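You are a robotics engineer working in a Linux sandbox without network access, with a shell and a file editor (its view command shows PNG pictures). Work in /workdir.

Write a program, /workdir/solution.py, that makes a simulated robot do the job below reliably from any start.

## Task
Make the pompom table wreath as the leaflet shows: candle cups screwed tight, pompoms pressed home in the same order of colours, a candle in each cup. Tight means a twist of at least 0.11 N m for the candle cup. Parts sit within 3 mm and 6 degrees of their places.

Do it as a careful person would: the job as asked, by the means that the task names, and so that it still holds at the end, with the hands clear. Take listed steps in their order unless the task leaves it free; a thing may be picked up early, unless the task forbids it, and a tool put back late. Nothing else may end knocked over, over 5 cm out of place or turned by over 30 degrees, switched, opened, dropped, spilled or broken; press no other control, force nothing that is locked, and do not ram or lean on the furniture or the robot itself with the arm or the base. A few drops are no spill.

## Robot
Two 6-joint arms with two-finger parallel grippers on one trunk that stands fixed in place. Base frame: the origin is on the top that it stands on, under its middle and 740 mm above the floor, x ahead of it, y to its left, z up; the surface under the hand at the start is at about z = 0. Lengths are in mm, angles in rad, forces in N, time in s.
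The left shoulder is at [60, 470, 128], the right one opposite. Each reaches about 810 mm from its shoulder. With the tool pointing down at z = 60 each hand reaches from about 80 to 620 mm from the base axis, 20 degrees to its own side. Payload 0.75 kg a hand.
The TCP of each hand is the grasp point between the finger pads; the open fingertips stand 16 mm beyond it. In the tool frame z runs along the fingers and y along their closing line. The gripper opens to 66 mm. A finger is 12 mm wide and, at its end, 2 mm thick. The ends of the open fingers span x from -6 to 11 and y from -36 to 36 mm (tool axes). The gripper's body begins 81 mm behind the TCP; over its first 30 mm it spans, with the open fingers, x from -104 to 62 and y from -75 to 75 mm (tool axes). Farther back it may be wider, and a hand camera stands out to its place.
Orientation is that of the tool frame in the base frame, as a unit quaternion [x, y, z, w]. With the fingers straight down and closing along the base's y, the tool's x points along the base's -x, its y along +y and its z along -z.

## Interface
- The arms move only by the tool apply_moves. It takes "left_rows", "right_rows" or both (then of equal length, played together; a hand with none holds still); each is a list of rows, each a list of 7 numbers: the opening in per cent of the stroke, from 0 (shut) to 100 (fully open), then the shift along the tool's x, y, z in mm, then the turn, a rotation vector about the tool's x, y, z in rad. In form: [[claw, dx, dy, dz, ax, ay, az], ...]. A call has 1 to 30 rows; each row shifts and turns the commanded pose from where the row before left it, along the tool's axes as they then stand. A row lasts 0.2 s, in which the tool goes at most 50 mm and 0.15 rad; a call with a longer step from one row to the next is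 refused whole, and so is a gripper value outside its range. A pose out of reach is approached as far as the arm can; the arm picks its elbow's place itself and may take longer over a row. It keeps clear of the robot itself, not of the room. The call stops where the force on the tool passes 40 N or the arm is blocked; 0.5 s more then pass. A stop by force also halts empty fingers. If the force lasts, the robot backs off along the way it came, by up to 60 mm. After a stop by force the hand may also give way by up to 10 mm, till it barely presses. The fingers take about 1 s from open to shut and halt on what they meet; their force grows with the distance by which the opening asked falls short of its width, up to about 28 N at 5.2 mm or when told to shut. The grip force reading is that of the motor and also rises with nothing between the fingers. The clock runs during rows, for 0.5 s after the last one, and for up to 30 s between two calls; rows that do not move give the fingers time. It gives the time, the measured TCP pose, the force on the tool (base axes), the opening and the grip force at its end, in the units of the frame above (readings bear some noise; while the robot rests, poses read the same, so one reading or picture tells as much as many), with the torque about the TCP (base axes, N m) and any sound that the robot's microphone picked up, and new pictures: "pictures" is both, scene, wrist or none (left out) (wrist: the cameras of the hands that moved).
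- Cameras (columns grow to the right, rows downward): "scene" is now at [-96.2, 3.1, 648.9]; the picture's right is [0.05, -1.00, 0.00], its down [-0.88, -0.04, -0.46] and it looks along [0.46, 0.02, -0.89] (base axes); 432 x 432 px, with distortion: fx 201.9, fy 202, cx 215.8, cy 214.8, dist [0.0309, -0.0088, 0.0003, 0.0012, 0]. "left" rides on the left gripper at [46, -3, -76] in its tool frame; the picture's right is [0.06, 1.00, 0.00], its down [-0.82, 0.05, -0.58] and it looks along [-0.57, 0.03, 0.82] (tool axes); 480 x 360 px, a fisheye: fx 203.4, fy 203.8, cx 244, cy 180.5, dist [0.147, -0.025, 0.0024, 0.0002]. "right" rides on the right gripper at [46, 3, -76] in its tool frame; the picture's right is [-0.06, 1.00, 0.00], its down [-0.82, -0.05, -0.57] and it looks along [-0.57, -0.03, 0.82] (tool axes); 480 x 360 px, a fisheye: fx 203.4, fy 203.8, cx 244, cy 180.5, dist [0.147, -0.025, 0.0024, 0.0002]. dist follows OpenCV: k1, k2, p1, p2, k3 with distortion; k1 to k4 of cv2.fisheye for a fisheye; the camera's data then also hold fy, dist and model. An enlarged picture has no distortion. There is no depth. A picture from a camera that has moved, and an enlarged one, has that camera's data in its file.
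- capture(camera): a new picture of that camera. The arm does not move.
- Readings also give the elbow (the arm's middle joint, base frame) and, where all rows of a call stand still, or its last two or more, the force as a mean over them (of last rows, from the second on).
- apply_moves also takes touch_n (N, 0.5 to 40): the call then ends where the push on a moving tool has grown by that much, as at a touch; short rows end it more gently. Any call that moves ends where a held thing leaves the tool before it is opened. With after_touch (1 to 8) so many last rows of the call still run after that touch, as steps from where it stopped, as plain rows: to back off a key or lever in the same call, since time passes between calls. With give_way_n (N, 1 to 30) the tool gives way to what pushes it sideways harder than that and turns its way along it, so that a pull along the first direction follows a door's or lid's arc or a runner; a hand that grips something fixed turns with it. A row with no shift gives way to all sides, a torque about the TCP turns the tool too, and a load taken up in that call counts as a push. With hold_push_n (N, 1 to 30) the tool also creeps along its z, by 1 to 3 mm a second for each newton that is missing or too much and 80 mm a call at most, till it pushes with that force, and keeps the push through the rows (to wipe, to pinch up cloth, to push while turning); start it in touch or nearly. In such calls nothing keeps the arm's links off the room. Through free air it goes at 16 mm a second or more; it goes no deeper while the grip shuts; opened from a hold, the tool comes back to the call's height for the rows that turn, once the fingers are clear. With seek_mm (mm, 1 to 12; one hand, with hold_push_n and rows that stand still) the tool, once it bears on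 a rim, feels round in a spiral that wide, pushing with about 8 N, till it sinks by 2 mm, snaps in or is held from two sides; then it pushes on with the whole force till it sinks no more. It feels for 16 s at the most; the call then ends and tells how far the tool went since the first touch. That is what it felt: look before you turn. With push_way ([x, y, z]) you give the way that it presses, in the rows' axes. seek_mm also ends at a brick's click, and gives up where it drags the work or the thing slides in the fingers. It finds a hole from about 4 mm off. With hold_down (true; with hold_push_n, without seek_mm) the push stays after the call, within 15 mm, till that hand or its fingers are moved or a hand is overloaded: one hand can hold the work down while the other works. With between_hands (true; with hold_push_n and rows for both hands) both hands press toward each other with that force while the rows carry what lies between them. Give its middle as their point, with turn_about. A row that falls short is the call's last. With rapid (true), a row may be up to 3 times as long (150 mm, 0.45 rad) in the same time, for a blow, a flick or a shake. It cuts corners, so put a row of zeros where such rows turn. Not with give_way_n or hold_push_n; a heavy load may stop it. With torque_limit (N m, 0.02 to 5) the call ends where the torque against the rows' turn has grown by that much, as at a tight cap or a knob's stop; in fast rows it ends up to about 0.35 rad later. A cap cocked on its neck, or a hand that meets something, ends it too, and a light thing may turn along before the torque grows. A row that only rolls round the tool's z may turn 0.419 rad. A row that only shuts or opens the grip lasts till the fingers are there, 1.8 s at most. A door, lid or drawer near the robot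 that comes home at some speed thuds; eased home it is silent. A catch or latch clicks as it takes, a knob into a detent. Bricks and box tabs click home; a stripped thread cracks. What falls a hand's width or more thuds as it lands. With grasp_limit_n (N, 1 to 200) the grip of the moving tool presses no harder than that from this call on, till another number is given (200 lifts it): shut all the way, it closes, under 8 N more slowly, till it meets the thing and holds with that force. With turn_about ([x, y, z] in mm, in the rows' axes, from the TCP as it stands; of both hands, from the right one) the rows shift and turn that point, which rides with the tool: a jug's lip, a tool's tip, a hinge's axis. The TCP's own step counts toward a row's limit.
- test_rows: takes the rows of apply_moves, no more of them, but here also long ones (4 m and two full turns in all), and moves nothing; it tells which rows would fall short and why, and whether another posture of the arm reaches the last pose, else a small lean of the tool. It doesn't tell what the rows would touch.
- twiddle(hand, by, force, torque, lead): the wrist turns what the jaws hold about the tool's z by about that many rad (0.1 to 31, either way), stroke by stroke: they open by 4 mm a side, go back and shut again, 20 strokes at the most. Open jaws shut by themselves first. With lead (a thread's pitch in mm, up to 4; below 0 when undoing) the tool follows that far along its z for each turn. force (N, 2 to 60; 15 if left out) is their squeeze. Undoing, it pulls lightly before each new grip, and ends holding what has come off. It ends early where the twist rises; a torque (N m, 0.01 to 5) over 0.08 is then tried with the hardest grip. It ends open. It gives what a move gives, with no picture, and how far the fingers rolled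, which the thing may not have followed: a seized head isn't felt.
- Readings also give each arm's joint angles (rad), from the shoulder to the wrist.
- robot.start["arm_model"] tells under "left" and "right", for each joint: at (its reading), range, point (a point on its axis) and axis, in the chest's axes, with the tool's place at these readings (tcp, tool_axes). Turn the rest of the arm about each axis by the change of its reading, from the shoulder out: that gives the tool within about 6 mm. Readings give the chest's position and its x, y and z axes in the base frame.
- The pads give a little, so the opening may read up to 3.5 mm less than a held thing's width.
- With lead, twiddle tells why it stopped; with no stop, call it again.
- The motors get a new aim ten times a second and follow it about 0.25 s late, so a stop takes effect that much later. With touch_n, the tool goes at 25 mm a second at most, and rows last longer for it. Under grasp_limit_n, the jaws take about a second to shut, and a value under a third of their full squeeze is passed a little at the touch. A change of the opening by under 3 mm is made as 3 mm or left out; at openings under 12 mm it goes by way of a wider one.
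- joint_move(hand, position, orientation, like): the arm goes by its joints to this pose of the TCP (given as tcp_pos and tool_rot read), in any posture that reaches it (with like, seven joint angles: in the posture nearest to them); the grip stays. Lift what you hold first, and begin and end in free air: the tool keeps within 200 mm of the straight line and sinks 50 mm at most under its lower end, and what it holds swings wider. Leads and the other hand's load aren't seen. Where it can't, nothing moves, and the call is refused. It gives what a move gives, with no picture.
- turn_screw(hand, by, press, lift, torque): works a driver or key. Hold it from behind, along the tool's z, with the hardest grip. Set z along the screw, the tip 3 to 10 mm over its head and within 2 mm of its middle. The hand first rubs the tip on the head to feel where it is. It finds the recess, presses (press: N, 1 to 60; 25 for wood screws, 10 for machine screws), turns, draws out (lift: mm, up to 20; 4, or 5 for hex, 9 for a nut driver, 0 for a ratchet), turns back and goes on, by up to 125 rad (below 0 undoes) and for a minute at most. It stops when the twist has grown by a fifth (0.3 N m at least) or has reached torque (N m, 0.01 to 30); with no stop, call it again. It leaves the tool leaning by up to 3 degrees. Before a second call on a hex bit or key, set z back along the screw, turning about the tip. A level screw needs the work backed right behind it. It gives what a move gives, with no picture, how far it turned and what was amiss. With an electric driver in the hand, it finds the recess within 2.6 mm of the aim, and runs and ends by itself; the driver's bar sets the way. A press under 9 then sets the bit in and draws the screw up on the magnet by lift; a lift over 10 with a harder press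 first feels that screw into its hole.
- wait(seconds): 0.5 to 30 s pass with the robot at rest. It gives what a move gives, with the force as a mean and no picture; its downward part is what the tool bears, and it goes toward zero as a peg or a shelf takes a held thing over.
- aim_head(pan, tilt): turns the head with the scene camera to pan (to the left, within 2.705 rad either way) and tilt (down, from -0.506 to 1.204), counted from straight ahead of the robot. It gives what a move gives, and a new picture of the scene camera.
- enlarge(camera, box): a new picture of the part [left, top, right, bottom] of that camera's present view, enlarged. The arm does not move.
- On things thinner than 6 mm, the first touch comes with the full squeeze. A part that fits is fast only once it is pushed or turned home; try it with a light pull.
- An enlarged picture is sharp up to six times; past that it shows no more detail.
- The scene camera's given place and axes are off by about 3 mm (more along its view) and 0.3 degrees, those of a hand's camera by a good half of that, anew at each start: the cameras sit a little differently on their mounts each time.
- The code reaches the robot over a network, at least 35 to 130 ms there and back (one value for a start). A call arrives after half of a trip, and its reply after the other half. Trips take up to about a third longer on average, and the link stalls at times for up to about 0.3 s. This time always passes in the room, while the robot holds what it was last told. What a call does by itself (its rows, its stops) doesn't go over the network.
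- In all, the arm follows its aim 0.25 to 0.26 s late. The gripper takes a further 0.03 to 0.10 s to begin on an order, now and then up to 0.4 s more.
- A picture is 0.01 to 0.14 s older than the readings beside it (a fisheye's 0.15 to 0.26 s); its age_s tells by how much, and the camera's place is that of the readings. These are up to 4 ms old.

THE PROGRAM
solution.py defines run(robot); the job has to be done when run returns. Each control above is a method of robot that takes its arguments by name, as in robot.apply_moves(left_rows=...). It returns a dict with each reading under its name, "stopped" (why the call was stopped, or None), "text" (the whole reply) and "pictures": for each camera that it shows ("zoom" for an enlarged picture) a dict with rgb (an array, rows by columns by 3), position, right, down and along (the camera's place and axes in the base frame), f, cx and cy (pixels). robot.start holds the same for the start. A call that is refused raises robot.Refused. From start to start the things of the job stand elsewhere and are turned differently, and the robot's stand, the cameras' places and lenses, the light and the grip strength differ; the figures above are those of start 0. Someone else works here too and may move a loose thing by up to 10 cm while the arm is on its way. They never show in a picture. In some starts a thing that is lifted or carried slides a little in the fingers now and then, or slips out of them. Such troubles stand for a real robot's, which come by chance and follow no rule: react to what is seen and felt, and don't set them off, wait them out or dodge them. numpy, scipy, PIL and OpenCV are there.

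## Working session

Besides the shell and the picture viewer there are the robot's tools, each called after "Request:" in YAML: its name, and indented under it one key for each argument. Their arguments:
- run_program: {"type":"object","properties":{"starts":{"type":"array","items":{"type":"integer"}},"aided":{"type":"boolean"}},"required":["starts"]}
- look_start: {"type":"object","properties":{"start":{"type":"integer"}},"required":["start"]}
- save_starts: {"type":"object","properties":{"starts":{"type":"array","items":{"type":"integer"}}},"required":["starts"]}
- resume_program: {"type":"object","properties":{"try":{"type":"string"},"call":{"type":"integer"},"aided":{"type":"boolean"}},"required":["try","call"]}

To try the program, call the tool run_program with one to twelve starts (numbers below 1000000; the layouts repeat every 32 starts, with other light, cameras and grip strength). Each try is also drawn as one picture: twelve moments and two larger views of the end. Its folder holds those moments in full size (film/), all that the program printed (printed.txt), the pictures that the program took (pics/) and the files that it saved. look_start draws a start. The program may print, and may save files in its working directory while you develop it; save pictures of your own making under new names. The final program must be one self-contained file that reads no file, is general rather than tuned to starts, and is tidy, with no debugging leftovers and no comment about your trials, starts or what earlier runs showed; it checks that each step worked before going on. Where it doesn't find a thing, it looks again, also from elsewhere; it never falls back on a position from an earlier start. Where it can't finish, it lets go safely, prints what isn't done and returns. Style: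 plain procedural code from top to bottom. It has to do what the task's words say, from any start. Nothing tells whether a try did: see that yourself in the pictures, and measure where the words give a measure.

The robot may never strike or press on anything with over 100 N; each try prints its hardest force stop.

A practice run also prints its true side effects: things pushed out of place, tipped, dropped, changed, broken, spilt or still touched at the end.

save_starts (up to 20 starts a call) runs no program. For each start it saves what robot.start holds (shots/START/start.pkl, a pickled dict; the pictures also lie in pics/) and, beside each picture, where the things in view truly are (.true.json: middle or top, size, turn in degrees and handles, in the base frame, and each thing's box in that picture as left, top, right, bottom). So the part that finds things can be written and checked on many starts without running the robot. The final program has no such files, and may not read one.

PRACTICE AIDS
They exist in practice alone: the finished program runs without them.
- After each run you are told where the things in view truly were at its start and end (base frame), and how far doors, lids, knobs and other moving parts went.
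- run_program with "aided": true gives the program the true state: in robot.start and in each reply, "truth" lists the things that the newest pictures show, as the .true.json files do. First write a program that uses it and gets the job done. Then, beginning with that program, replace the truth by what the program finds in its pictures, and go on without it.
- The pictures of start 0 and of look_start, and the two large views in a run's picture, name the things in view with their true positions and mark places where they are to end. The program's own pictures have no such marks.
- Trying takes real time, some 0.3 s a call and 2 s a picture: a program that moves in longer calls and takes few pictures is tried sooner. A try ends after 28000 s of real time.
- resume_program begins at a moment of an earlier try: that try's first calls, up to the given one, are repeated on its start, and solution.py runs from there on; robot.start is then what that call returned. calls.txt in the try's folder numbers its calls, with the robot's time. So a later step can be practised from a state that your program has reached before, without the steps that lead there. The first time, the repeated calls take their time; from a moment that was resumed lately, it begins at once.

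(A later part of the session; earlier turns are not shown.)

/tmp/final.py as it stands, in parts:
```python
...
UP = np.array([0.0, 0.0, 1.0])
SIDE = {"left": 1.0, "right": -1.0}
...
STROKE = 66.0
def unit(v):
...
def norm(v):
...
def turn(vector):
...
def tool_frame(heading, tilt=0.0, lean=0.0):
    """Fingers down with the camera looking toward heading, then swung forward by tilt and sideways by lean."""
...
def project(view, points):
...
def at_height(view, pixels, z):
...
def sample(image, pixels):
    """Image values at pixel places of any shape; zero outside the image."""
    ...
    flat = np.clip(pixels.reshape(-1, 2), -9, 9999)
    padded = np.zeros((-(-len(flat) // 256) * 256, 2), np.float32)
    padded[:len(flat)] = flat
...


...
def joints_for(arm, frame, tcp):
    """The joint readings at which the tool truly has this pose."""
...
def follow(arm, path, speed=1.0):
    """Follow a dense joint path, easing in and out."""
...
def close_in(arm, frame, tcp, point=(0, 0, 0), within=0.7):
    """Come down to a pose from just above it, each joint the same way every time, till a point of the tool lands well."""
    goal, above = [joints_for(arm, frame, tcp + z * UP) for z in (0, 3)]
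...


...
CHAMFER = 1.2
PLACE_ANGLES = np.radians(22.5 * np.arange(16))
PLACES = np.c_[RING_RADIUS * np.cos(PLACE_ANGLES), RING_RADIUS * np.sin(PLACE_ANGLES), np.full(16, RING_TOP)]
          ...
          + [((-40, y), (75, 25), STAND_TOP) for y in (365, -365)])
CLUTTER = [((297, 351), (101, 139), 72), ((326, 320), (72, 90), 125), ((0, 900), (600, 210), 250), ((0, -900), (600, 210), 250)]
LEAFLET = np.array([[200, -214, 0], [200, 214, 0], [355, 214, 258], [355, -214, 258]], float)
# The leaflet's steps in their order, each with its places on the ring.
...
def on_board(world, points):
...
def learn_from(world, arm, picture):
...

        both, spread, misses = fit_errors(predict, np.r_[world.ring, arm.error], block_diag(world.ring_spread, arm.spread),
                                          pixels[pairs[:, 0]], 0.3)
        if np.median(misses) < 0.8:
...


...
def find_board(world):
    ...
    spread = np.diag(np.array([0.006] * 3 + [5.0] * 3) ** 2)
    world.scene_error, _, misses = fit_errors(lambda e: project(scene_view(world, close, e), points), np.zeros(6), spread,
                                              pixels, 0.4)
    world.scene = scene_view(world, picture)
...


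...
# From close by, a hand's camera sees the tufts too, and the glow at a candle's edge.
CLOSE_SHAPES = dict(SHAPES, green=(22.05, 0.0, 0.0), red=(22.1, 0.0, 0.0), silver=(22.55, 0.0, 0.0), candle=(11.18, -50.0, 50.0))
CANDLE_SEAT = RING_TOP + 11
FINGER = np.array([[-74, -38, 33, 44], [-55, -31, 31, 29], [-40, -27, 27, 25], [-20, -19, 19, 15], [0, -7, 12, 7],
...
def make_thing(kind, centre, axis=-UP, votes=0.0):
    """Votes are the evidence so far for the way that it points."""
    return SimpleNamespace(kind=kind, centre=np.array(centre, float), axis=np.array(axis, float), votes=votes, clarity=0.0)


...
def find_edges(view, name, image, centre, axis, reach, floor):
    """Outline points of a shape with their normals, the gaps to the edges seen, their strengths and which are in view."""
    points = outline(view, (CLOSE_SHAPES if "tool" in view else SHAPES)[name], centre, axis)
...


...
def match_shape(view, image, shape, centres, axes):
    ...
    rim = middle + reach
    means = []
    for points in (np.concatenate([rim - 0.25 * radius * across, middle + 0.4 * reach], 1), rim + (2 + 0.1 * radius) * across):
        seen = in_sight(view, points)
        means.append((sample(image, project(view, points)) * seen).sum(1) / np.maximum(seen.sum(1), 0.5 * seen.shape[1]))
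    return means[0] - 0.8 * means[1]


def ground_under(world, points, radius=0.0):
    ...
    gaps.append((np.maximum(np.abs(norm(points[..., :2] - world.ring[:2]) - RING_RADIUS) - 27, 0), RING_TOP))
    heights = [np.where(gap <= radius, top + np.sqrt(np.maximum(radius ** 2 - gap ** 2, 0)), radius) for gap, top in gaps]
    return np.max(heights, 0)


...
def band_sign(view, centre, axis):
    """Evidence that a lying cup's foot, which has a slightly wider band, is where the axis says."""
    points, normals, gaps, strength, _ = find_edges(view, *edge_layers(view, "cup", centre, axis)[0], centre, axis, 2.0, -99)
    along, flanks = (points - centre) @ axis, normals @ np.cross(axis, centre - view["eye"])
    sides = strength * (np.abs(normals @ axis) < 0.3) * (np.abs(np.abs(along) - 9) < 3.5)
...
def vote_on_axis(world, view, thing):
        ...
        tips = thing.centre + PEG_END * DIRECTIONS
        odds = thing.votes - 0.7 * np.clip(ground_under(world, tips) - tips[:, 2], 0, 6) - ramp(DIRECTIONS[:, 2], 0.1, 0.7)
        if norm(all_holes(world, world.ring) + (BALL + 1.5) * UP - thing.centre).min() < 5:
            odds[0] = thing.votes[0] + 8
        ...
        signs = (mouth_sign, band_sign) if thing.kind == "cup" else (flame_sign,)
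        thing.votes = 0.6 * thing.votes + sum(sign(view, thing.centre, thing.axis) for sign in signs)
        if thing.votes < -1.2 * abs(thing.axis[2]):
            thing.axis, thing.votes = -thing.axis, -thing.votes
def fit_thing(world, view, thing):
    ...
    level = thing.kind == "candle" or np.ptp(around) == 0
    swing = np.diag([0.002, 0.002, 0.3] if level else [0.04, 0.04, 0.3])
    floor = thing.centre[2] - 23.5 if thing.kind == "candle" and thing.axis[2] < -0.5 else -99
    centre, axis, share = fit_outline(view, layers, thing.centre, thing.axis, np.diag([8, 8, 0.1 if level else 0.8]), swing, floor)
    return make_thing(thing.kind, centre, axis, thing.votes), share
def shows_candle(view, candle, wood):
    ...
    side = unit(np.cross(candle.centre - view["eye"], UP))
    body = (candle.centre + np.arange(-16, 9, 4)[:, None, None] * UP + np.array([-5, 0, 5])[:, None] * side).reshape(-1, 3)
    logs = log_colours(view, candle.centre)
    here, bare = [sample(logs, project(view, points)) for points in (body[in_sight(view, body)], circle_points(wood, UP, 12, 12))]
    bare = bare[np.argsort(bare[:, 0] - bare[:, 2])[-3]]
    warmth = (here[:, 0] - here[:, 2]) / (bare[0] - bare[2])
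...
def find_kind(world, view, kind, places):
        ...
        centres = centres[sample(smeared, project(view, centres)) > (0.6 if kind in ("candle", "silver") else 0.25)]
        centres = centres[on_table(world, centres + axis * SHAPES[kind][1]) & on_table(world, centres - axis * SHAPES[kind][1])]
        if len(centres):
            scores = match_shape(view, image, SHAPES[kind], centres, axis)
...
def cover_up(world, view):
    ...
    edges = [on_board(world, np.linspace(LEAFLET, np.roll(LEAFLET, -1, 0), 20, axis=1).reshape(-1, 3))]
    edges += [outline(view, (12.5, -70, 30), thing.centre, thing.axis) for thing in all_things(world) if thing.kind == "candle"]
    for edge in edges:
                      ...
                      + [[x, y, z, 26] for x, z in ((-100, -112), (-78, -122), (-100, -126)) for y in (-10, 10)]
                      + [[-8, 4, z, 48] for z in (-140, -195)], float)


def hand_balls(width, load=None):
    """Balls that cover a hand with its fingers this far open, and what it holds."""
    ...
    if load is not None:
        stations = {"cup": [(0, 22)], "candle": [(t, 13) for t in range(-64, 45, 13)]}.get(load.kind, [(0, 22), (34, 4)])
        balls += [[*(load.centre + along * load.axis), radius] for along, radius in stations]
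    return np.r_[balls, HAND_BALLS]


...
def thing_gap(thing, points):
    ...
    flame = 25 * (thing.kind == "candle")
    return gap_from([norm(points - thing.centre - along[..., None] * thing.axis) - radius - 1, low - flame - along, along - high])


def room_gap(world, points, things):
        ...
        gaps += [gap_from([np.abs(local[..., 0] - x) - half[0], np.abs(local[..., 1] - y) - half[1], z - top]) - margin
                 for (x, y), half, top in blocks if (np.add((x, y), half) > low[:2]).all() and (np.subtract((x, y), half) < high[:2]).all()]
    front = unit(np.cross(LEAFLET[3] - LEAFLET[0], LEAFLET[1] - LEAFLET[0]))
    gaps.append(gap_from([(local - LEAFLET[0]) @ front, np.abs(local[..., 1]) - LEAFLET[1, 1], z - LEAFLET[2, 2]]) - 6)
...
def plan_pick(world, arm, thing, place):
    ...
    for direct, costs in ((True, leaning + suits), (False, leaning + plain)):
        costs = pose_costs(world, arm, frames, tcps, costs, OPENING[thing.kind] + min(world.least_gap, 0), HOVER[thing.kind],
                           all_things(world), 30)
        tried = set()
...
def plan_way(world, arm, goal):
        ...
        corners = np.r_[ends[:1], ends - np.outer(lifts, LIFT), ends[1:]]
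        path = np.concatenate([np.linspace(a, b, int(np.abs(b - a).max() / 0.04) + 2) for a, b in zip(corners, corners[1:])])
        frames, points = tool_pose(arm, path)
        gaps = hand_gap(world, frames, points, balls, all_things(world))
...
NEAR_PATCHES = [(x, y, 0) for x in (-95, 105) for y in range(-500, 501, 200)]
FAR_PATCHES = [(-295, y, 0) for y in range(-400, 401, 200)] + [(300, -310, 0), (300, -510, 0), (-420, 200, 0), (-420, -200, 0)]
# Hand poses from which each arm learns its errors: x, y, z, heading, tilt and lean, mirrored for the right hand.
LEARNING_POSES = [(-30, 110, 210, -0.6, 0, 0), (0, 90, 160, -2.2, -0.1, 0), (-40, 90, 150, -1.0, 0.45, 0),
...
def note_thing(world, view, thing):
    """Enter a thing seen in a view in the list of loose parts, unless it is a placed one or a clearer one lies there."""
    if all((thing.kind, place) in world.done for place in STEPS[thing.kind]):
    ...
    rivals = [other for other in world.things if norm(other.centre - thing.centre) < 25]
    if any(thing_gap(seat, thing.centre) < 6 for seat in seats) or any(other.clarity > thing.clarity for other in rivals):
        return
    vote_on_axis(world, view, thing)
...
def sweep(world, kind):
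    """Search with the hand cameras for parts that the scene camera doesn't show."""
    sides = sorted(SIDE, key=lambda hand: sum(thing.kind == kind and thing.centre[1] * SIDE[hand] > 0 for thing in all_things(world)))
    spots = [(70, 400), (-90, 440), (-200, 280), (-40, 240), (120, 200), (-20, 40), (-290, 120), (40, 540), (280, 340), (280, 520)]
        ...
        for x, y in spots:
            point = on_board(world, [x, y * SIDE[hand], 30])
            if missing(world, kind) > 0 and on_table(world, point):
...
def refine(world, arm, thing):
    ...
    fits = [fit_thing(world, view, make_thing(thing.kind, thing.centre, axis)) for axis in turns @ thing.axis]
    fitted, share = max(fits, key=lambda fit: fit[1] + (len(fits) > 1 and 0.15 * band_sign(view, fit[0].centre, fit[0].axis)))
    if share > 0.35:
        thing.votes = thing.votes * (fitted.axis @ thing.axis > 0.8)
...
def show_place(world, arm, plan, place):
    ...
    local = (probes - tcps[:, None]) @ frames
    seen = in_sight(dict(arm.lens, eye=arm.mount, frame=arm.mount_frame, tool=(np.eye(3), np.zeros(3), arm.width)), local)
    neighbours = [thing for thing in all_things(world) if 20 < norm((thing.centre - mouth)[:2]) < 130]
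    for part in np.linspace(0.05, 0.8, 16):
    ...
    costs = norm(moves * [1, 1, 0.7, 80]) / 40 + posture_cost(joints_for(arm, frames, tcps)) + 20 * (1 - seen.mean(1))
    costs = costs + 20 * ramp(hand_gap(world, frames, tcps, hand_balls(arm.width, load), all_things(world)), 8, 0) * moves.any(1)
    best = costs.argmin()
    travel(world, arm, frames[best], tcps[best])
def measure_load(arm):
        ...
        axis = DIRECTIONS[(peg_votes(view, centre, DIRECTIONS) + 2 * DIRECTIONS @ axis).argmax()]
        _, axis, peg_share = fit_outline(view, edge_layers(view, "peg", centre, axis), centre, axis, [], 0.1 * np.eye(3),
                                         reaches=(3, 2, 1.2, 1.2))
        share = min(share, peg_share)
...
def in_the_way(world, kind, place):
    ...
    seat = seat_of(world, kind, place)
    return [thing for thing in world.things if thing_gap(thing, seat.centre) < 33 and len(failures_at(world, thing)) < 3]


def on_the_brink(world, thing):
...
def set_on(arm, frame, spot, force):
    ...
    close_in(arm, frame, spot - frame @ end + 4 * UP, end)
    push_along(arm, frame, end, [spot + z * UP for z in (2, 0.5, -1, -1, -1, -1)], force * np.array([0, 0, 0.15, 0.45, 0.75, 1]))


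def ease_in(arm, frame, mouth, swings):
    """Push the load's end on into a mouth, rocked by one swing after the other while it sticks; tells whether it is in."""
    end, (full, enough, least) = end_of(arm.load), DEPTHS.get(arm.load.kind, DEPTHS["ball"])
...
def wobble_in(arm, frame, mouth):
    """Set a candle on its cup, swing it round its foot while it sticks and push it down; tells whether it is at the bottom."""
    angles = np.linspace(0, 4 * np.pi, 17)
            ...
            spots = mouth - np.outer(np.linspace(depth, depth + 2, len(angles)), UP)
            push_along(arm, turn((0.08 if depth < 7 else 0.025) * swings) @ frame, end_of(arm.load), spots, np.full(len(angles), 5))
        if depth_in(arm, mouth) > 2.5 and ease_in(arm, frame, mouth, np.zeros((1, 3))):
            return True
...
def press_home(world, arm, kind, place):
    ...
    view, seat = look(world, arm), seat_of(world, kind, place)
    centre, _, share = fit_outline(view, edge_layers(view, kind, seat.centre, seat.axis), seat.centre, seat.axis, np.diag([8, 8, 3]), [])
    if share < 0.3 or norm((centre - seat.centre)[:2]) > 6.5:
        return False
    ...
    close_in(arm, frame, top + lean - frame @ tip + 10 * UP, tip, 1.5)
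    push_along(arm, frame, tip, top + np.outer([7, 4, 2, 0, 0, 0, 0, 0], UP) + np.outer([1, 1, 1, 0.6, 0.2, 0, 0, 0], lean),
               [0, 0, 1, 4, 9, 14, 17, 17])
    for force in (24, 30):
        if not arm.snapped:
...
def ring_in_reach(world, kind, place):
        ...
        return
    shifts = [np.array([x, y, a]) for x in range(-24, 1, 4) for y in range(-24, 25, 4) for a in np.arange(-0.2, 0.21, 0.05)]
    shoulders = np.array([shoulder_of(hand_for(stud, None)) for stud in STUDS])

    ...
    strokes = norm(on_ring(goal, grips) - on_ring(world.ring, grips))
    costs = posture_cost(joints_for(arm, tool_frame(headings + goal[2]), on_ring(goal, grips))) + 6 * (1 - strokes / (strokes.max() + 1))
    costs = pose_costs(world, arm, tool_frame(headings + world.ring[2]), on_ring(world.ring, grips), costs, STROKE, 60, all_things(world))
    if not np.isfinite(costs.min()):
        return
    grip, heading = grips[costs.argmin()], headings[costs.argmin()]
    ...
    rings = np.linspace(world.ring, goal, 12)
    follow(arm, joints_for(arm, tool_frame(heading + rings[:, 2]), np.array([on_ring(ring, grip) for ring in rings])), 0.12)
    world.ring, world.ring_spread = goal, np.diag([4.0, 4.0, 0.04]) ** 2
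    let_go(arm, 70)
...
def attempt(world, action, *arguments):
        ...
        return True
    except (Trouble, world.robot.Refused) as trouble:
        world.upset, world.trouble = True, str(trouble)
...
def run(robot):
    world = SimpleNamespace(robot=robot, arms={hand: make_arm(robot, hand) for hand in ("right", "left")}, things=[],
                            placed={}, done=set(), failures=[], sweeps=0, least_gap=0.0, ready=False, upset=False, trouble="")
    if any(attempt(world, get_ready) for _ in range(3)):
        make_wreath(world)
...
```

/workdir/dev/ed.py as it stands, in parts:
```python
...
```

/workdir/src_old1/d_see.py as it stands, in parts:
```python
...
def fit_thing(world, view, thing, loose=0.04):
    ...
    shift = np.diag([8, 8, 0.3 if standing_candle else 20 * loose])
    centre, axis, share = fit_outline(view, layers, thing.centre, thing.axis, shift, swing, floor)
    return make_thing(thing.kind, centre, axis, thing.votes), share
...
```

```bash
cd /workdir && cat > /tmp/e3.py <<'EOF'
exec(open('dev/ed.py').read())
sub(B, '"""Come down to a pose from just above it, each joint the same way every time, till a point of the tool lands well."""',
       '"""Come down to a pose from just above, each joint the same way every time, till a tool point lands well."""')
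sub(C, '''CLUTTER = [((297, 351), (101, 139), 72), ((326, 320), (72, 90), 125), ((0, 900), (600, 210), 250), ((0, -900), (600, 210), 250)]''',
'''CLUTTER = [((297, 351), (101, 139), 72), ((326, 320), (72, 90), 125),
           ((0, 900), (600, 210), 250), ((0, -900), (600, 210), 250)]''')
sub(C, '''        both, spread, misses = fit_errors(predict, np.r_[world.ring, arm.error], block_diag(world.ring_spread, arm.spread),
                                          pixels[pairs[:, 0]], 0.3)''',
'''        both, spread, misses = fit_errors(predict, np.r_[world.ring, arm.error],
                                          block_diag(world.ring_spread, arm.spread), pixels[pairs[:, 0]], 0.3)''')
sub(C, '''    world.scene_error, _, misses = fit_errors(lambda e: project(scene_view(world, close, e), points), np.zeros(6), spread,
                                              pixels, 0.4)''',
'''    world.scene_error, _, misses = fit_errors(lambda error: project(scene_view(world, close, error), points),
                                              np.zeros(6), spread, pixels, 0.4)''')
sub(D, '''silver=(22.55, 0.0, 0.0), candle=(11.18, -50.0, 50.0))''', '''silver=(22.55, 0.0, 0.0),
                    candle=(11.18, -50.0, 50.0))''')
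sub(D, '''axis=np.array(axis, float), votes=votes, clarity=0.0)''', '''axis=np.array(axis, float), votes=votes,
                           clarity=0.0)''')
sub(D, '"""Outline points of a shape with their normals, the gaps to the edges seen, their strengths and which are in view."""',
       '"""A shape\'s outline points, their normals, the gaps to the edges seen, their strengths and which are in view."""')
sub(D, '''    means = []
    for points in (np.concatenate([rim - 0.25 * radius * across, middle + 0.4 * reach], 1), rim + (2 + 0.1 * radius) * across):
        seen = in_sight(view, points)
        means.append((sample(image, project(view, points)) * seen).sum(1) / np.maximum(seen.sum(1), 0.5 * seen.shape[1]))
''', '''    inside = np.concatenate([rim - 0.25 * radius * across, middle + 0.4 * reach], 1)
    means = []
    for points in (inside, rim + (2 + 0.1 * radius) * across):
        seen = in_sight(view, points)
        values = sample(image, project(view, points)) * seen
        means.append(values.sum(1) / np.maximum(seen.sum(1), 0.5 * seen.shape[1]))
''')
sub(D, ''' - gap ** 2, 0)), radius) for gap, top in gaps]''', ''' - gap ** 2, 0)), radius)
               for gap, top in gaps]''')
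sub(D, '''    points, normals, gaps, strength, _ = find_edges(view, *edge_layers(view, "cup", centre, axis)[0], centre, axis, 2.0, -99)
''', '''    name, image = edge_layers(view, "cup", centre, axis)[0]
    points, normals, gaps, strength, _ = find_edges(view, name, image, centre, axis, 2.0, -99)
''')
sub(D, '''        odds = thing.votes - 0.7 * np.clip(ground_under(world, tips) - tips[:, 2], 0, 6) - ramp(DIRECTIONS[:, 2], 0.1, 0.7)
''', '''        buried = np.clip(ground_under(world, tips) - tips[:, 2], 0, 6)
        odds = thing.votes - 0.7 * buried - ramp(DIRECTIONS[:, 2], 0.1, 0.7)
''')
sub(D, '''    swing = np.diag([0.002, 0.002, 0.3] if level''', '''    shift = np.diag([8, 8, 0.1 if level else 0.8])
    swing = np.diag([0.002, 0.002, 0.3] if level''')
sub(D, '''thing.axis, np.diag([8, 8, 0.1 if level else 0.8]), swing, floor)''', '''thing.axis, shift, swing, floor)''')
sub(D, '''    body = (candle.centre + np.arange(-16, 9, 4)[:, None, None] * UP + np.array([-5, 0, 5])[:, None] * side).reshape(-1, 3)
''', '''    body = np.array([candle.centre + up * UP + across * side for up in range(-16, 9, 4) for across in (-5, 0, 5)])
''')
sub(D, '''    here, bare = [sample(logs, project(view, points)) for points in (body[in_sight(view, body)], circle_points(wood, UP, 12, 12))]
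''', '''    here = sample(logs, project(view, body[in_sight(view, body)]))
    bare = sample(logs, project(view, circle_points(wood, UP, 12, 12)))
''')
sub(D, '''        centres = centres[on_table(world, centres + axis * SHAPES[kind][1]) & on_table(world, centres - axis * SHAPES[kind][1])]
''', '''        reach = axis * SHAPES[kind][1]
        centres = centres[on_table(world, centres + reach) & on_table(world, centres - reach)]
''')
sub(D, '''thing.centre, thing.axis) for thing in all_things(world) if thing.kind == "candle"]''', '''thing.centre, thing.axis)
              for thing in all_things(world) if thing.kind == "candle"]''')
sub(P, '''        stations = {"cup": [(0, 22)], "candle": [(t, 13) for t in range(-64, 45, 13)]}.get(load.kind, [(0, 22), (34, 4)])
        balls += [[*(load.centre + along * load.axis), radius] for along, radius in stations]
''', '''        balls += [[*(load.centre + along * load.axis), radius]
                  for along, radius in LOAD_BALLS.get(load.kind, LOAD_BALLS["ball"])]
''')
sub(P, '''                      + [[-8, 4, z, 48] for z in (-140, -195)], float)
''', '''                      + [[-8, 4, z, 48] for z in (-140, -195)], float)
# Balls that cover a held part, as the place along its axis and the radius.
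LOAD_BALLS = {"cup": [(0, 22)], "candle": [(along, 13) for along in range(-64, 45, 13)], "ball": [(0, 22), (34, 4)]}
''')
sub(P, '''    return gap_from([norm(points - thing.centre - along[..., None] * thing.axis) - radius - 1, low - flame - along, along - high])
''', '''    across = norm(points - thing.centre - along[..., None] * thing.axis)
    return gap_from([across - radius - 1, low - flame - along, along - high])
''')
sub(P, '''                 for (x, y), half, top in blocks if (np.add''', '''                 for (x, y), half, top in blocks
                 if (np.add''')
sub(P, '''        costs = pose_costs(world, arm, frames, tcps, costs, OPENING[thing.kind] + min(world.least_gap, 0), HOVER[thing.kind],
                           all_things(world), 30)''', '''        costs = pose_costs(world, arm, frames, tcps, costs, OPENING[thing.kind] + min(world.least_gap, 0),
                           HOVER[thing.kind], all_things(world), 30)''')
sub(P, '''/ 0.04) + 2) for a, b in zip(corners, corners[1:])])''', '''/ 0.04) + 2)
                               for a, b in zip(corners, corners[1:])])''')
sub(F, '''FAR_PATCHES = [(-295, y, 0) for y in range(-400, 401, 200)] + [(300, -310, 0), (300, -510, 0), (-420, 200, 0), (-420, -200, 0)]
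''', '''FAR_PATCHES = ([(-295, y, 0) for y in range(-400, 401, 200)]
               + [(300, -310, 0), (300, -510, 0), (-420, 200, 0), (-420, -200, 0)])
# The places on the board over which a hand looks for missing parts, mirrored for the right hand.
SWEEP_SPOTS = [(70, 400), (-90, 440), (-200, 280), (-40, 240), (120, 200), (-20, 40), (-290, 120), (40, 540),
               (280, 340), (280, 520)]
''')
sub(F, '"""Enter a thing seen in a view in the list of loose parts, unless it is a placed one or a clearer one lies there."""',
       '"""List a thing seen in a view as a loose part, unless it is a placed one or a clearer one lies there."""')
sub(F, '''    if any(thing_gap(seat, thing.centre) < 6 for seat in seats) or any(other.clarity > thing.clarity for other in rivals):
''', '''    if (any(thing_gap(seat, thing.centre) < 6 for seat in seats)
            or any(other.clarity > thing.clarity for other in rivals)):
''')
between(F, '''    sides = sorted(SIDE, key=lambda hand''', '''            point = on_board(world, [x, y * SIDE[hand], 30])''',
'''    known = [thing.centre[1] for thing in all_things(world) if thing.kind == kind]
    for hand in sorted(SIDE, key=lambda hand: sum(y * SIDE[hand] > 0 for y in known)):
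        for x, y in SWEEP_SPOTS:
''')
sub(F, '''    fitted, share = max(fits, key=lambda fit: fit[1] + (len(fits) > 1 and 0.15 * band_sign(view, fit[0].centre, fit[0].axis)))
''', '''    scores = [share + (len(fits) > 1 and 0.15 * band_sign(view, fit.centre, fit.axis)) for fit, share in fits]
    fitted, share = fits[int(np.argmax(scores))]
''')
sub(F, '''    seen = in_sight(dict(arm.lens, eye=arm.mount, frame=arm.mount_frame, tool=(np.eye(3), np.zeros(3), arm.width)), local)
''', '''    view = dict(arm.lens, eye=arm.mount, frame=arm.mount_frame, tool=(np.eye(3), np.zeros(3), arm.width))
    seen = in_sight(view, local)
''')
sub(F, '''    costs = costs + 20 * ramp(hand_gap(world, frames, tcps, hand_balls(arm.width, load), all_things(world)), 8, 0) * moves.any(1)
''', '''    gaps = hand_gap(world, frames, tcps, hand_balls(arm.width, load), all_things(world))
    costs = costs + 20 * ramp(gaps, 8, 0) * moves.any(1)
''')
sub(F, '''centre, axis), centre, axis, [], 0.1 * np.eye(3),
                                         reaches=(3, 2, 1.2, 1.2))''', '''centre, axis), centre, axis, [],
                                         0.1 * np.eye(3), reaches=(3, 2, 1.2, 1.2))''')
sub(G, '''    return [thing for thing in world.things if thing_gap(thing, seat.centre) < 33 and len(failures_at(world, thing)) < 3]
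''', '''    return [thing for thing in world.things
            if thing_gap(thing, seat.centre) < 33 and len(failures_at(world, thing)) < 3]
''')
sub(G, '''(2, 0.5, -1, -1, -1, -1)], force * np.array''', '''(2, 0.5, -1, -1, -1, -1)],
               force * np.array''')
sub(G, '''"""Push the load's end on into a mouth, rocked by one swing after the other while it sticks; tells whether it is in."""''',
       '''"""Push the load's end on into a mouth, rocked by these swings while it sticks; tells whether it is in."""''')
sub(G, '''"""Set a candle on its cup, swing it round its foot while it sticks and push it down; tells whether it is at the bottom."""''',
       '''"""Set a candle on its cup, swing it round its foot while it sticks and push it down; tells whether it is home."""''')
sub(G, '''            push_along(arm, turn((0.08 if depth < 7 else 0.025) * swings) @ frame, end_of(arm.load), spots, np.full(len(angles), 5))
''', '''            frames = turn((0.08 if depth < 7 else 0.025) * swings) @ frame
            push_along(arm, frames, end_of(arm.load), spots, np.full(len(angles), 5))
''')
sub(G, '''    centre, _, share = fit_outline(view, edge_layers(view, kind, seat.centre, seat.axis), seat.centre, seat.axis, np.diag([8, 8, 3]), [])
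''', '''    layers = edge_layers(view, kind, seat.centre, seat.axis)
    centre, _, share = fit_outline(view, layers, seat.centre, seat.axis, np.diag([8, 8, 3]), [])
''')
sub(G, '''    push_along(arm, frame, tip, top + np.outer([7, 4, 2, 0, 0, 0, 0, 0], UP) + np.outer([1, 1, 1, 0.6, 0.2, 0, 0, 0], lean),
               [0, 0, 1, 4, 9, 14, 17, 17])
''', '''    spots = top + np.outer([7, 4, 2, 0, 0, 0, 0, 0], UP) + np.outer([1, 1, 1, 0.6, 0.2, 0, 0, 0], lean)
    push_along(arm, frame, tip, spots, [0, 0, 1, 4, 9, 14, 17, 17])
''')
sub(G, '''for y in range(-24, 25, 4) for a in np.arange(-0.2, 0.21, 0.05)]''', '''for y in range(-24, 25, 4)
              for a in np.arange(-0.2, 0.21, 0.05)]''')
sub(G, '''    costs = posture_cost(joints_for(arm, tool_frame(headings + goal[2]), on_ring(goal, grips))) + 6 * (1 - strokes / (strokes.max() + 1))
    costs = pose_costs(world, arm, tool_frame(headings + world.ring[2]), on_ring(world.ring, grips), costs, STROKE, 60, all_things(world))
''', '''    costs = posture_cost(joints_for(arm, tool_frame(headings + goal[2]), on_ring(goal, grips)))
    costs = pose_costs(world, arm, tool_frame(headings + world.ring[2]), on_ring(world.ring, grips),
                       costs + 6 * (1 - strokes / (strokes.max() + 1)), STROKE, 60, all_things(world))
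''')
sub(G, '''    follow(arm, joints_for(arm, tool_frame(heading + rings[:, 2]), np.array([on_ring(ring, grip) for ring in rings])), 0.12)
''', '''    tcps = np.array([on_ring(ring, grip) for ring in rings])
    follow(arm, joints_for(arm, tool_frame(heading + rings[:, 2]), tcps), 0.12)
''')
sub(G, '''least_gap=0.0, ready=False, upset=False, trouble="")''', '''least_gap=0.0, ready=False, upset=False,
                            trouble="")''')
sub(G, '''except (Trouble, world.robot.Refused) as trouble:''', '''except (Trouble, world.robot.Refused, ValueError) as trouble:''')
EOF
cp -r src src_old5 && python /tmp/e3.py && cat > dev/head.txt <<'EOF'
"""Makes the pompom table wreath: cups, then green, red and silver pompoms, then candles.

The scene camera finds the kit's board and the loose parts. Each arm learns its own errors from the holes in the wood,
as its hand camera sees them. Every part is then looked at from close by, gripped, measured in the fingers, felt into
its place and fastened. After any trouble the hands back off and everything is found anew.
Lengths are in mm, angles in rad, forces in N.
"""
EOF
cat > dev/final_subs.py <<'EOF'
sub('''    view = learn_from(world, arm, arm.robot.capture(camera=arm.hand)["pictures"][arm.hand])
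    return view
''', '''    return learn_from(world, arm, arm.robot.capture(camera=arm.hand)["pictures"][arm.hand])
''')
sub('''    view = hand_view(arm, zoom(arm.robot, arm.hand, hand_view(arm, arm.lens), points))
    return view
''', '''    return hand_view(arm, zoom(arm.robot, arm.hand, hand_view(arm, arm.lens), points))
''')
sub('''    view = scene_view(world, zoom(world.robot, "scene", world.scene, points))
    return view
''', '''    return scene_view(world, zoom(world.robot, "scene", world.scene, points))
''')
EOF
python dev/mkfinal.py /tmp/final.py; grep -n '.\{121,\}' /tmp/final.py | cut -c1-160; grep -n -i "dbg\|keep(\|dev_\|truth\|open(\|pickle\|trial\|start [0-9]" /tmp/final.py
```

```text
attrs never read set()
2073 lines; longer than 120: 0 max 120
```

```bash
cd /workdir && cat > /tmp/e4.py <<'EOF'
exec(open('dev/ed.py').read())
sub(C, '''PLACE_ANGLES = np.radians''', '''# The ring's 16 places are counted anticlockwise from its far side.
PLACE_ANGLES = np.radians''')
EOF
python /tmp/e4.py; python dev/mkfinal.py /tmp/final.py; head -30 dev/t12.py; echo ----; head -30 dev/t13.py
```

```text
attrs never read set()
2074 lines; longer than 120: 0 max 120
exec(open('/workdir/dev/kept.py').read())
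import time,sys
new=with_feet
r=kept('019_start31')
for n in (410,493,514,535,556,577,598,619):
    w=worldat(r,n); v=r.view(n); t=time.time()
    f=find_things(w,v,on_board(w,[-218,202,21]),(130,130))
    print(n,[(x.kind,np.round(to_board(w,x.centre)).tolist(),round(x.clarity,2)) for x in f],round(time.time()-t,2))
----
exec(open('/workdir/dev/kept.py').read())
import time,sys,glob
new=with_feet; old=lambda v,i,n:i
tot=diff=0
for d in sorted(glob.glob('/workdir/runs/019_start*'))[int(sys.argv[1])::2]:
    run=d.split('/')[-1]; r=kept(run,520)
    picks=[]
    ns=[e[0] for e in r.kept if e[1]=='scene' and 6<e[0]<=20]+[e[0] for e in r.kept if e[1]=='look' and e[0]>50][::4]
    for n in ns:
        w=worldat(r,max(n,29)); v=r.view(n)
        mid=at_height(v,np.array([[v['cx'],v['cy']]]),30)[0]
        res=[]
        for with_feet in (old,new):
            res.append(sorted([(x.kind,np.round(to_board(w,x.centre)).tolist(),round(float(x.clarity),1)) for x in find_things(w,v,mid,(115,115),COLOURS)]))
        tot+=1
        un=[[a for a in res[i] if not any(a[0]==b[0] and norm(np.subtract(a[1],b[1]))<4 for b in res[1-i])] for i in (0,1)]
        if un[0] or un[1]: diff+=1; print(run,n,'old',un[0],'new',un[1])
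print(tot,diff)
```

```bash
cd /workdir && cat dev/kept.py | head -30; cat > /tmp/eq.py <<'EOF'
exec(open('/workdir/dev/kept.py').read())
import glob, copy
old = {'dbg': lambda *a: None, 'keep': lambda *a: None, 'describe': lambda *a: '', 'true_near': lambda *a: ''}
exec("".join(open(p).read() for p in sorted(glob.glob('/workdir/src_old4/*.py'))), old)
new = {}
exec(open('/tmp/final.py').read(), new)
r = kept('022_start85', 260)
ns = [e[0] for e in r.kept if e[1] == 'scene' and 6 < e[0] <= 20][::2] + [e[0] for e in r.kept if e[1] == 'look' and e[0] > 50][::6]
bad = 0
for n in ns:
    w = worldat(r, max(n, 29)); v = r.view(n)
    mid = at_height(v, np.array([[v['cx'], v['cy']]]), 30)[0]
    res = [[(x.kind, np.round(x.centre, 4).tolist(), np.round(x.axis, 4).tolist(), round(float(x.clarity), 4)) for x in m['find_things'](w, v, mid, (115, 115), ('cup', 'green', 'red', 'silver', 'candle'))] for m in (old, new)]
    c = [[bool(m['shows_candle'](v, m['make_thing']('candle', on_board(w, h * [1, 1, 0] + 59 * UP)), on_board(w, [-40, h[1], 33]))) for h in STAND_HOLES] for m in (old, new)]
    bad += res[0] != res[1] or c[0] != c[1]
    print(n, len(res[0]), res[0] == res[1], c[0] == c[1], end=' | ')
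for kind in ('cup', 'candle', 'red'):
    t = new['make_thing'](kind, [1, 2, 3], unit([1, 2, 3]))
    print(np.allclose(old['hand_balls'](30, t), new['hand_balls'](30, t)), np.allclose(old['thing_gap'](t, DIRECTIONS * 40), new['thing_gap'](t, DIRECTIONS * 40)))
print('bad', bad)
EOF
python /tmp/eq.py 2>&1 | tail -8 | cut -c1-700
```

```text
exec(open('/workdir/dev/surv.py').read())
def keep(*a): pass
def kept(run, upto=10**9):
    r=Run(run); out=[]; f=open(r.d+'keep.pkl','rb')
    while True:
        try: e=pickle.load(f)
        except EOFError: break
        if e[0]>upto: break
        out.append(e)
    r.kept=out
    def view(n):
        v=[e[2][0] for e in out if e[0]==n and e[1] in('look','zoom','scene')][0]
        return dict(v,rgb=r.pic(n)['rgb'])
    r.view=view
    return r
def worldat(r,n):
    d=[e[2][0] for e in r.kept if e[1]=='things' and e[0]<=n][-1]
    return SimpleNamespace(**dict(d,placed={k:None for k in d['placed']}))
Traceback (most recent call last):
  File "/tmp/eq.py", line 14, in <module>
    c = [[bool(m['shows_candle'](v, m['make_thing']('candle', on_board(w, h * [1, 1, 0] + 59 * UP)), on_board(w, [-40, h[1], 33]))) for h in STAND_HOLES] for m in (old, new)]
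               ~~~~~~~~~~~~~~~~~^^^^^^^^^^^^^^^^^^^^^^^^^^^^^^^^^^^^^^^^^^^^^^^^^^^^^^^^^^^^^^^^^^^^^^^^^^^^^^^^^^^^^^^^^^^^^^^^^^
  File "<string>", line 936, in shows_candle
  File "<string>", line 173, in sample
cv2.error: OpenCV(4.12.0) /io/opencv/modules/imgproc/src/imgwarp.cpp:1703: error: (-215:Assertion failed) !_map1.empty() in function 'remap'
```

```bash
cd /workdir && cat > /tmp/e5.py <<'EOF'
exec(open('dev/ed.py').read())
sub(A, "np.zeros((-(-len(flat) // 256) * 256, 2), np.float32)", "np.zeros(((len(flat) // 256 + 1) * 256, 2), np.float32)")
EOF
python /tmp/e5.py; python dev/mkfinal.py /tmp/final.py; sed -i "s/^new = {}/new = {}/; s/^r = kept/old['sample'] = new['sample']\nr = kept/" /tmp/eq.py; python /tmp/eq.py 2>&1 | tail -8 | cut -c1-700
```

```text
attrs never read set()
2074 lines; longer than 120: 0 max 120
7 0 True True | 9 0 True True | 11 0 True True | 13 0 True True | 15 0 True True | 17 0 True True | 19 0 True True | 51 3 True True | 141 1 True True | 257 2 True True | True True
True True
True True
bad 0
```

```bash
cd /workdir && sed -i 's/<= 20\]\[::2\]/<= 20][1::2]/; s/e\[0\] > 50\]\[::6\]/e[0] > 50][::3]/' /tmp/eq.py && python /tmp/eq.py 2>&1 | tail -8 | cut -c1-700; grep -m1 survey runs/022_start85/dbg.txt | cut -c1-700; head -24 runs/022_start85/calls.txt | cut -c1-100
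```

```text
8 0 True True | 10 0 True True | 12 0 True True | 14 0 True True | 16 0 True True | 18 0 True True | 20 0 True True | 51 3 True True | 82 1 True True | 141 1 True True | 207 1 True True | 257 2 True True | True True
True True
True True
bad 0
[20] survey [0, 0, 0, 0, 0] can(-90.0,365.0,59.0 c3.0) can(10.0,365.0,59.0 c3.0) can(-90.0,-365.0,59.0 c3.0) can(10.0,-365.0,59.0 c3.0) sil(-71.9,-427.9,30.2 T62/-143 c1.7) gre(-115.1,-280.5,49.7 c2.0) gre(-40.1,-205.4,49.9 c2.0) red(-115.1,-204.9,49.8 c2.0) gre(-114.9,205.6,50.0 c2.0) gre(-166.5,270.7,30.4 T99/-97 c1.8) sil(-40.0,205.8,50.3 c2.0) sil(-157.7,389.6,39.4 T83/-29 c1.7) cup(115.8,-383.2,24.0 c2.5) cup(91.3,-214.1,24.0 c2.2) red(32.0,-419.9,30.1 T68/-137 c1.8) sil(35.1,-205.8,49.9 c1.9) cup(120.0,204.9,24.0 c2.5) cup(102.4,353.1,24.0 c2.5) red(35.1,205.1,49.8 c2.0) red(74.5,422.4,30.2 T100/-89 c1.4)
1 0.9 s joint_move
2 2.6 s apply_moves
3 3.4 s joint_move
4 5.9 s apply_moves
5 6.0 s capture
6 6.2 s enlarge
7 6.4 s enlarge
8 6.6 s enlarge
9 7.0 s enlarge
10 7.3 s enlarge
11 7.5 s enlarge
12 7.6 s enlarge
13 7.8 s enlarge
14 7.9 s enlarge
15 8.0 s enlarge
16 8.2 s enlarge
17 8.3 s enlarge
18 8.4 s enlarge
19 8.6 s enlarge
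20 8.8 s enlarge
21 16.6 s apply_moves
22 17.8 s wait
23 17.9 s capture
24 21.9 s apply_moves
```

```bash
cd /workdir && sed -i "s/np.array(\[\[v\['cx'\], v\['cy'\]\]\])/np.array([v['rgb'].shape[1::-1]]) \/ 2/; s/<= 20\]\[1::2\]/<= 20]/" /tmp/eq.py && python /tmp/eq.py 2>&1 | tail -8 | cut -c1-700; python dev/mkfinal.py && cp solution.py final_v1.py && sed -n '1,22p' solution.py && tail -62 solution.py
```

```text
7 4 True True | 8 4 True True | 9 2 True True | 10 5 True True | 11 2 True True | 12 2 True True | 13 4 True True | 14 1 True True | 15 1 True True | 16 4 True True | 17 2 True True | 18 2 True True | 19 4 True True | 20 1 True True | 51 3 True True | 82 2 True True | 141 0 True True | 207 1 True True | 257 2 True True | True True
True True
True True
bad 0
attrs never read set()
2074 lines; longer than 120: 0 max 120
"""Makes the pompom table wreath: cups, then green, red and silver pompoms, then candles.

The scene camera finds the kit's board and the loose parts. Each arm learns its own errors from the holes in the wood,
as its hand camera sees them. Every part is then looked at from close by, gripped, measured in the fingers, felt into
its place and fastened. After any trouble the hands back off and everything is found anew.
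Lengths are in mm, angles in rad, forces in N.
"""
from types import SimpleNamespace

import cv2
import numpy as np
from scipy.linalg import block_diag
from scipy.spatial.transform import Rotation

UP = np.array([0.0, 0.0, 1.0])
SIDE = {"left": 1.0, "right": -1.0}

# The arm: link lengths and joint ranges (waist, shoulder, elbow, forearm, pitch, roll).
UPPER_ARM = np.array([60.0, 0.0, 300.0])
FOREARM = 300.0
HAND = 200.0
Q_LOW = np.array([-3.05, -1.81, 0.035, -3.05, -1.83, -3.05])
        if tilt is not None:
            world.robot.aim_head(pan=0.0, tilt=tilt)
        if find_board(world):
            break
    else:
        raise Trouble("the ring was not found")
    survey(world)
    for arm in world.arms.values():
        calibrate(world, arm)
    world.ready = True


def attempt(world, action, *arguments):
    """Try an action, taking stock anew if the one before ran into trouble; tells whether it went through."""
    try:
        if world.upset:
            back_off(world)
            if world.ready:
                survey(world)
            world.upset = False
        action(world, *arguments)
        return True
    except (Trouble, world.robot.Refused, ValueError) as trouble:
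        world.upset, world.trouble = True, str(trouble)
        return False


def parts_left(world):
    return [(kind, place) for kind, places in STEPS.items() for place in places if (kind, place) not in world.done]


def make_wreath(world):
    """Work through the leaflet's steps in their order, till all are done or one part has had too many tries."""
    effort = {}
    while parts_left(world):
        part = parts_left(world)[0]
        effort[part] = effort.get(part, 0) + (1 if attempt(world, work_on, *part) else 2)
        if not parts_left(world):
            attempt(world, check_candles)
        elif effort[part] > PATIENCE and part not in world.done:
            return


def clear_hands(world):
    for arm in world.arms.values():
        if arm.load is not None:
            put_down(world, arm, 0)
        park(world, arm)


def run(robot):
    world = SimpleNamespace(robot=robot, arms={hand: make_arm(robot, hand) for hand in ("right", "left")}, things=[],
                            placed={}, done=set(), failures=[], sweeps=0, least_gap=0.0, ready=False, upset=False,
                            trouble="")
    if any(attempt(world, get_ready) for _ in range(3)):
        make_wreath(world)
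        any(attempt(world, clear_hands) for _ in range(3))
    if parts_left(world):
        print("Not done:", ", ".join(f"{kind} at place {place}" for kind, place in parts_left(world)))
        print("Last trouble:", world.trouble)
    else:
        print("The wreath is done.")
```

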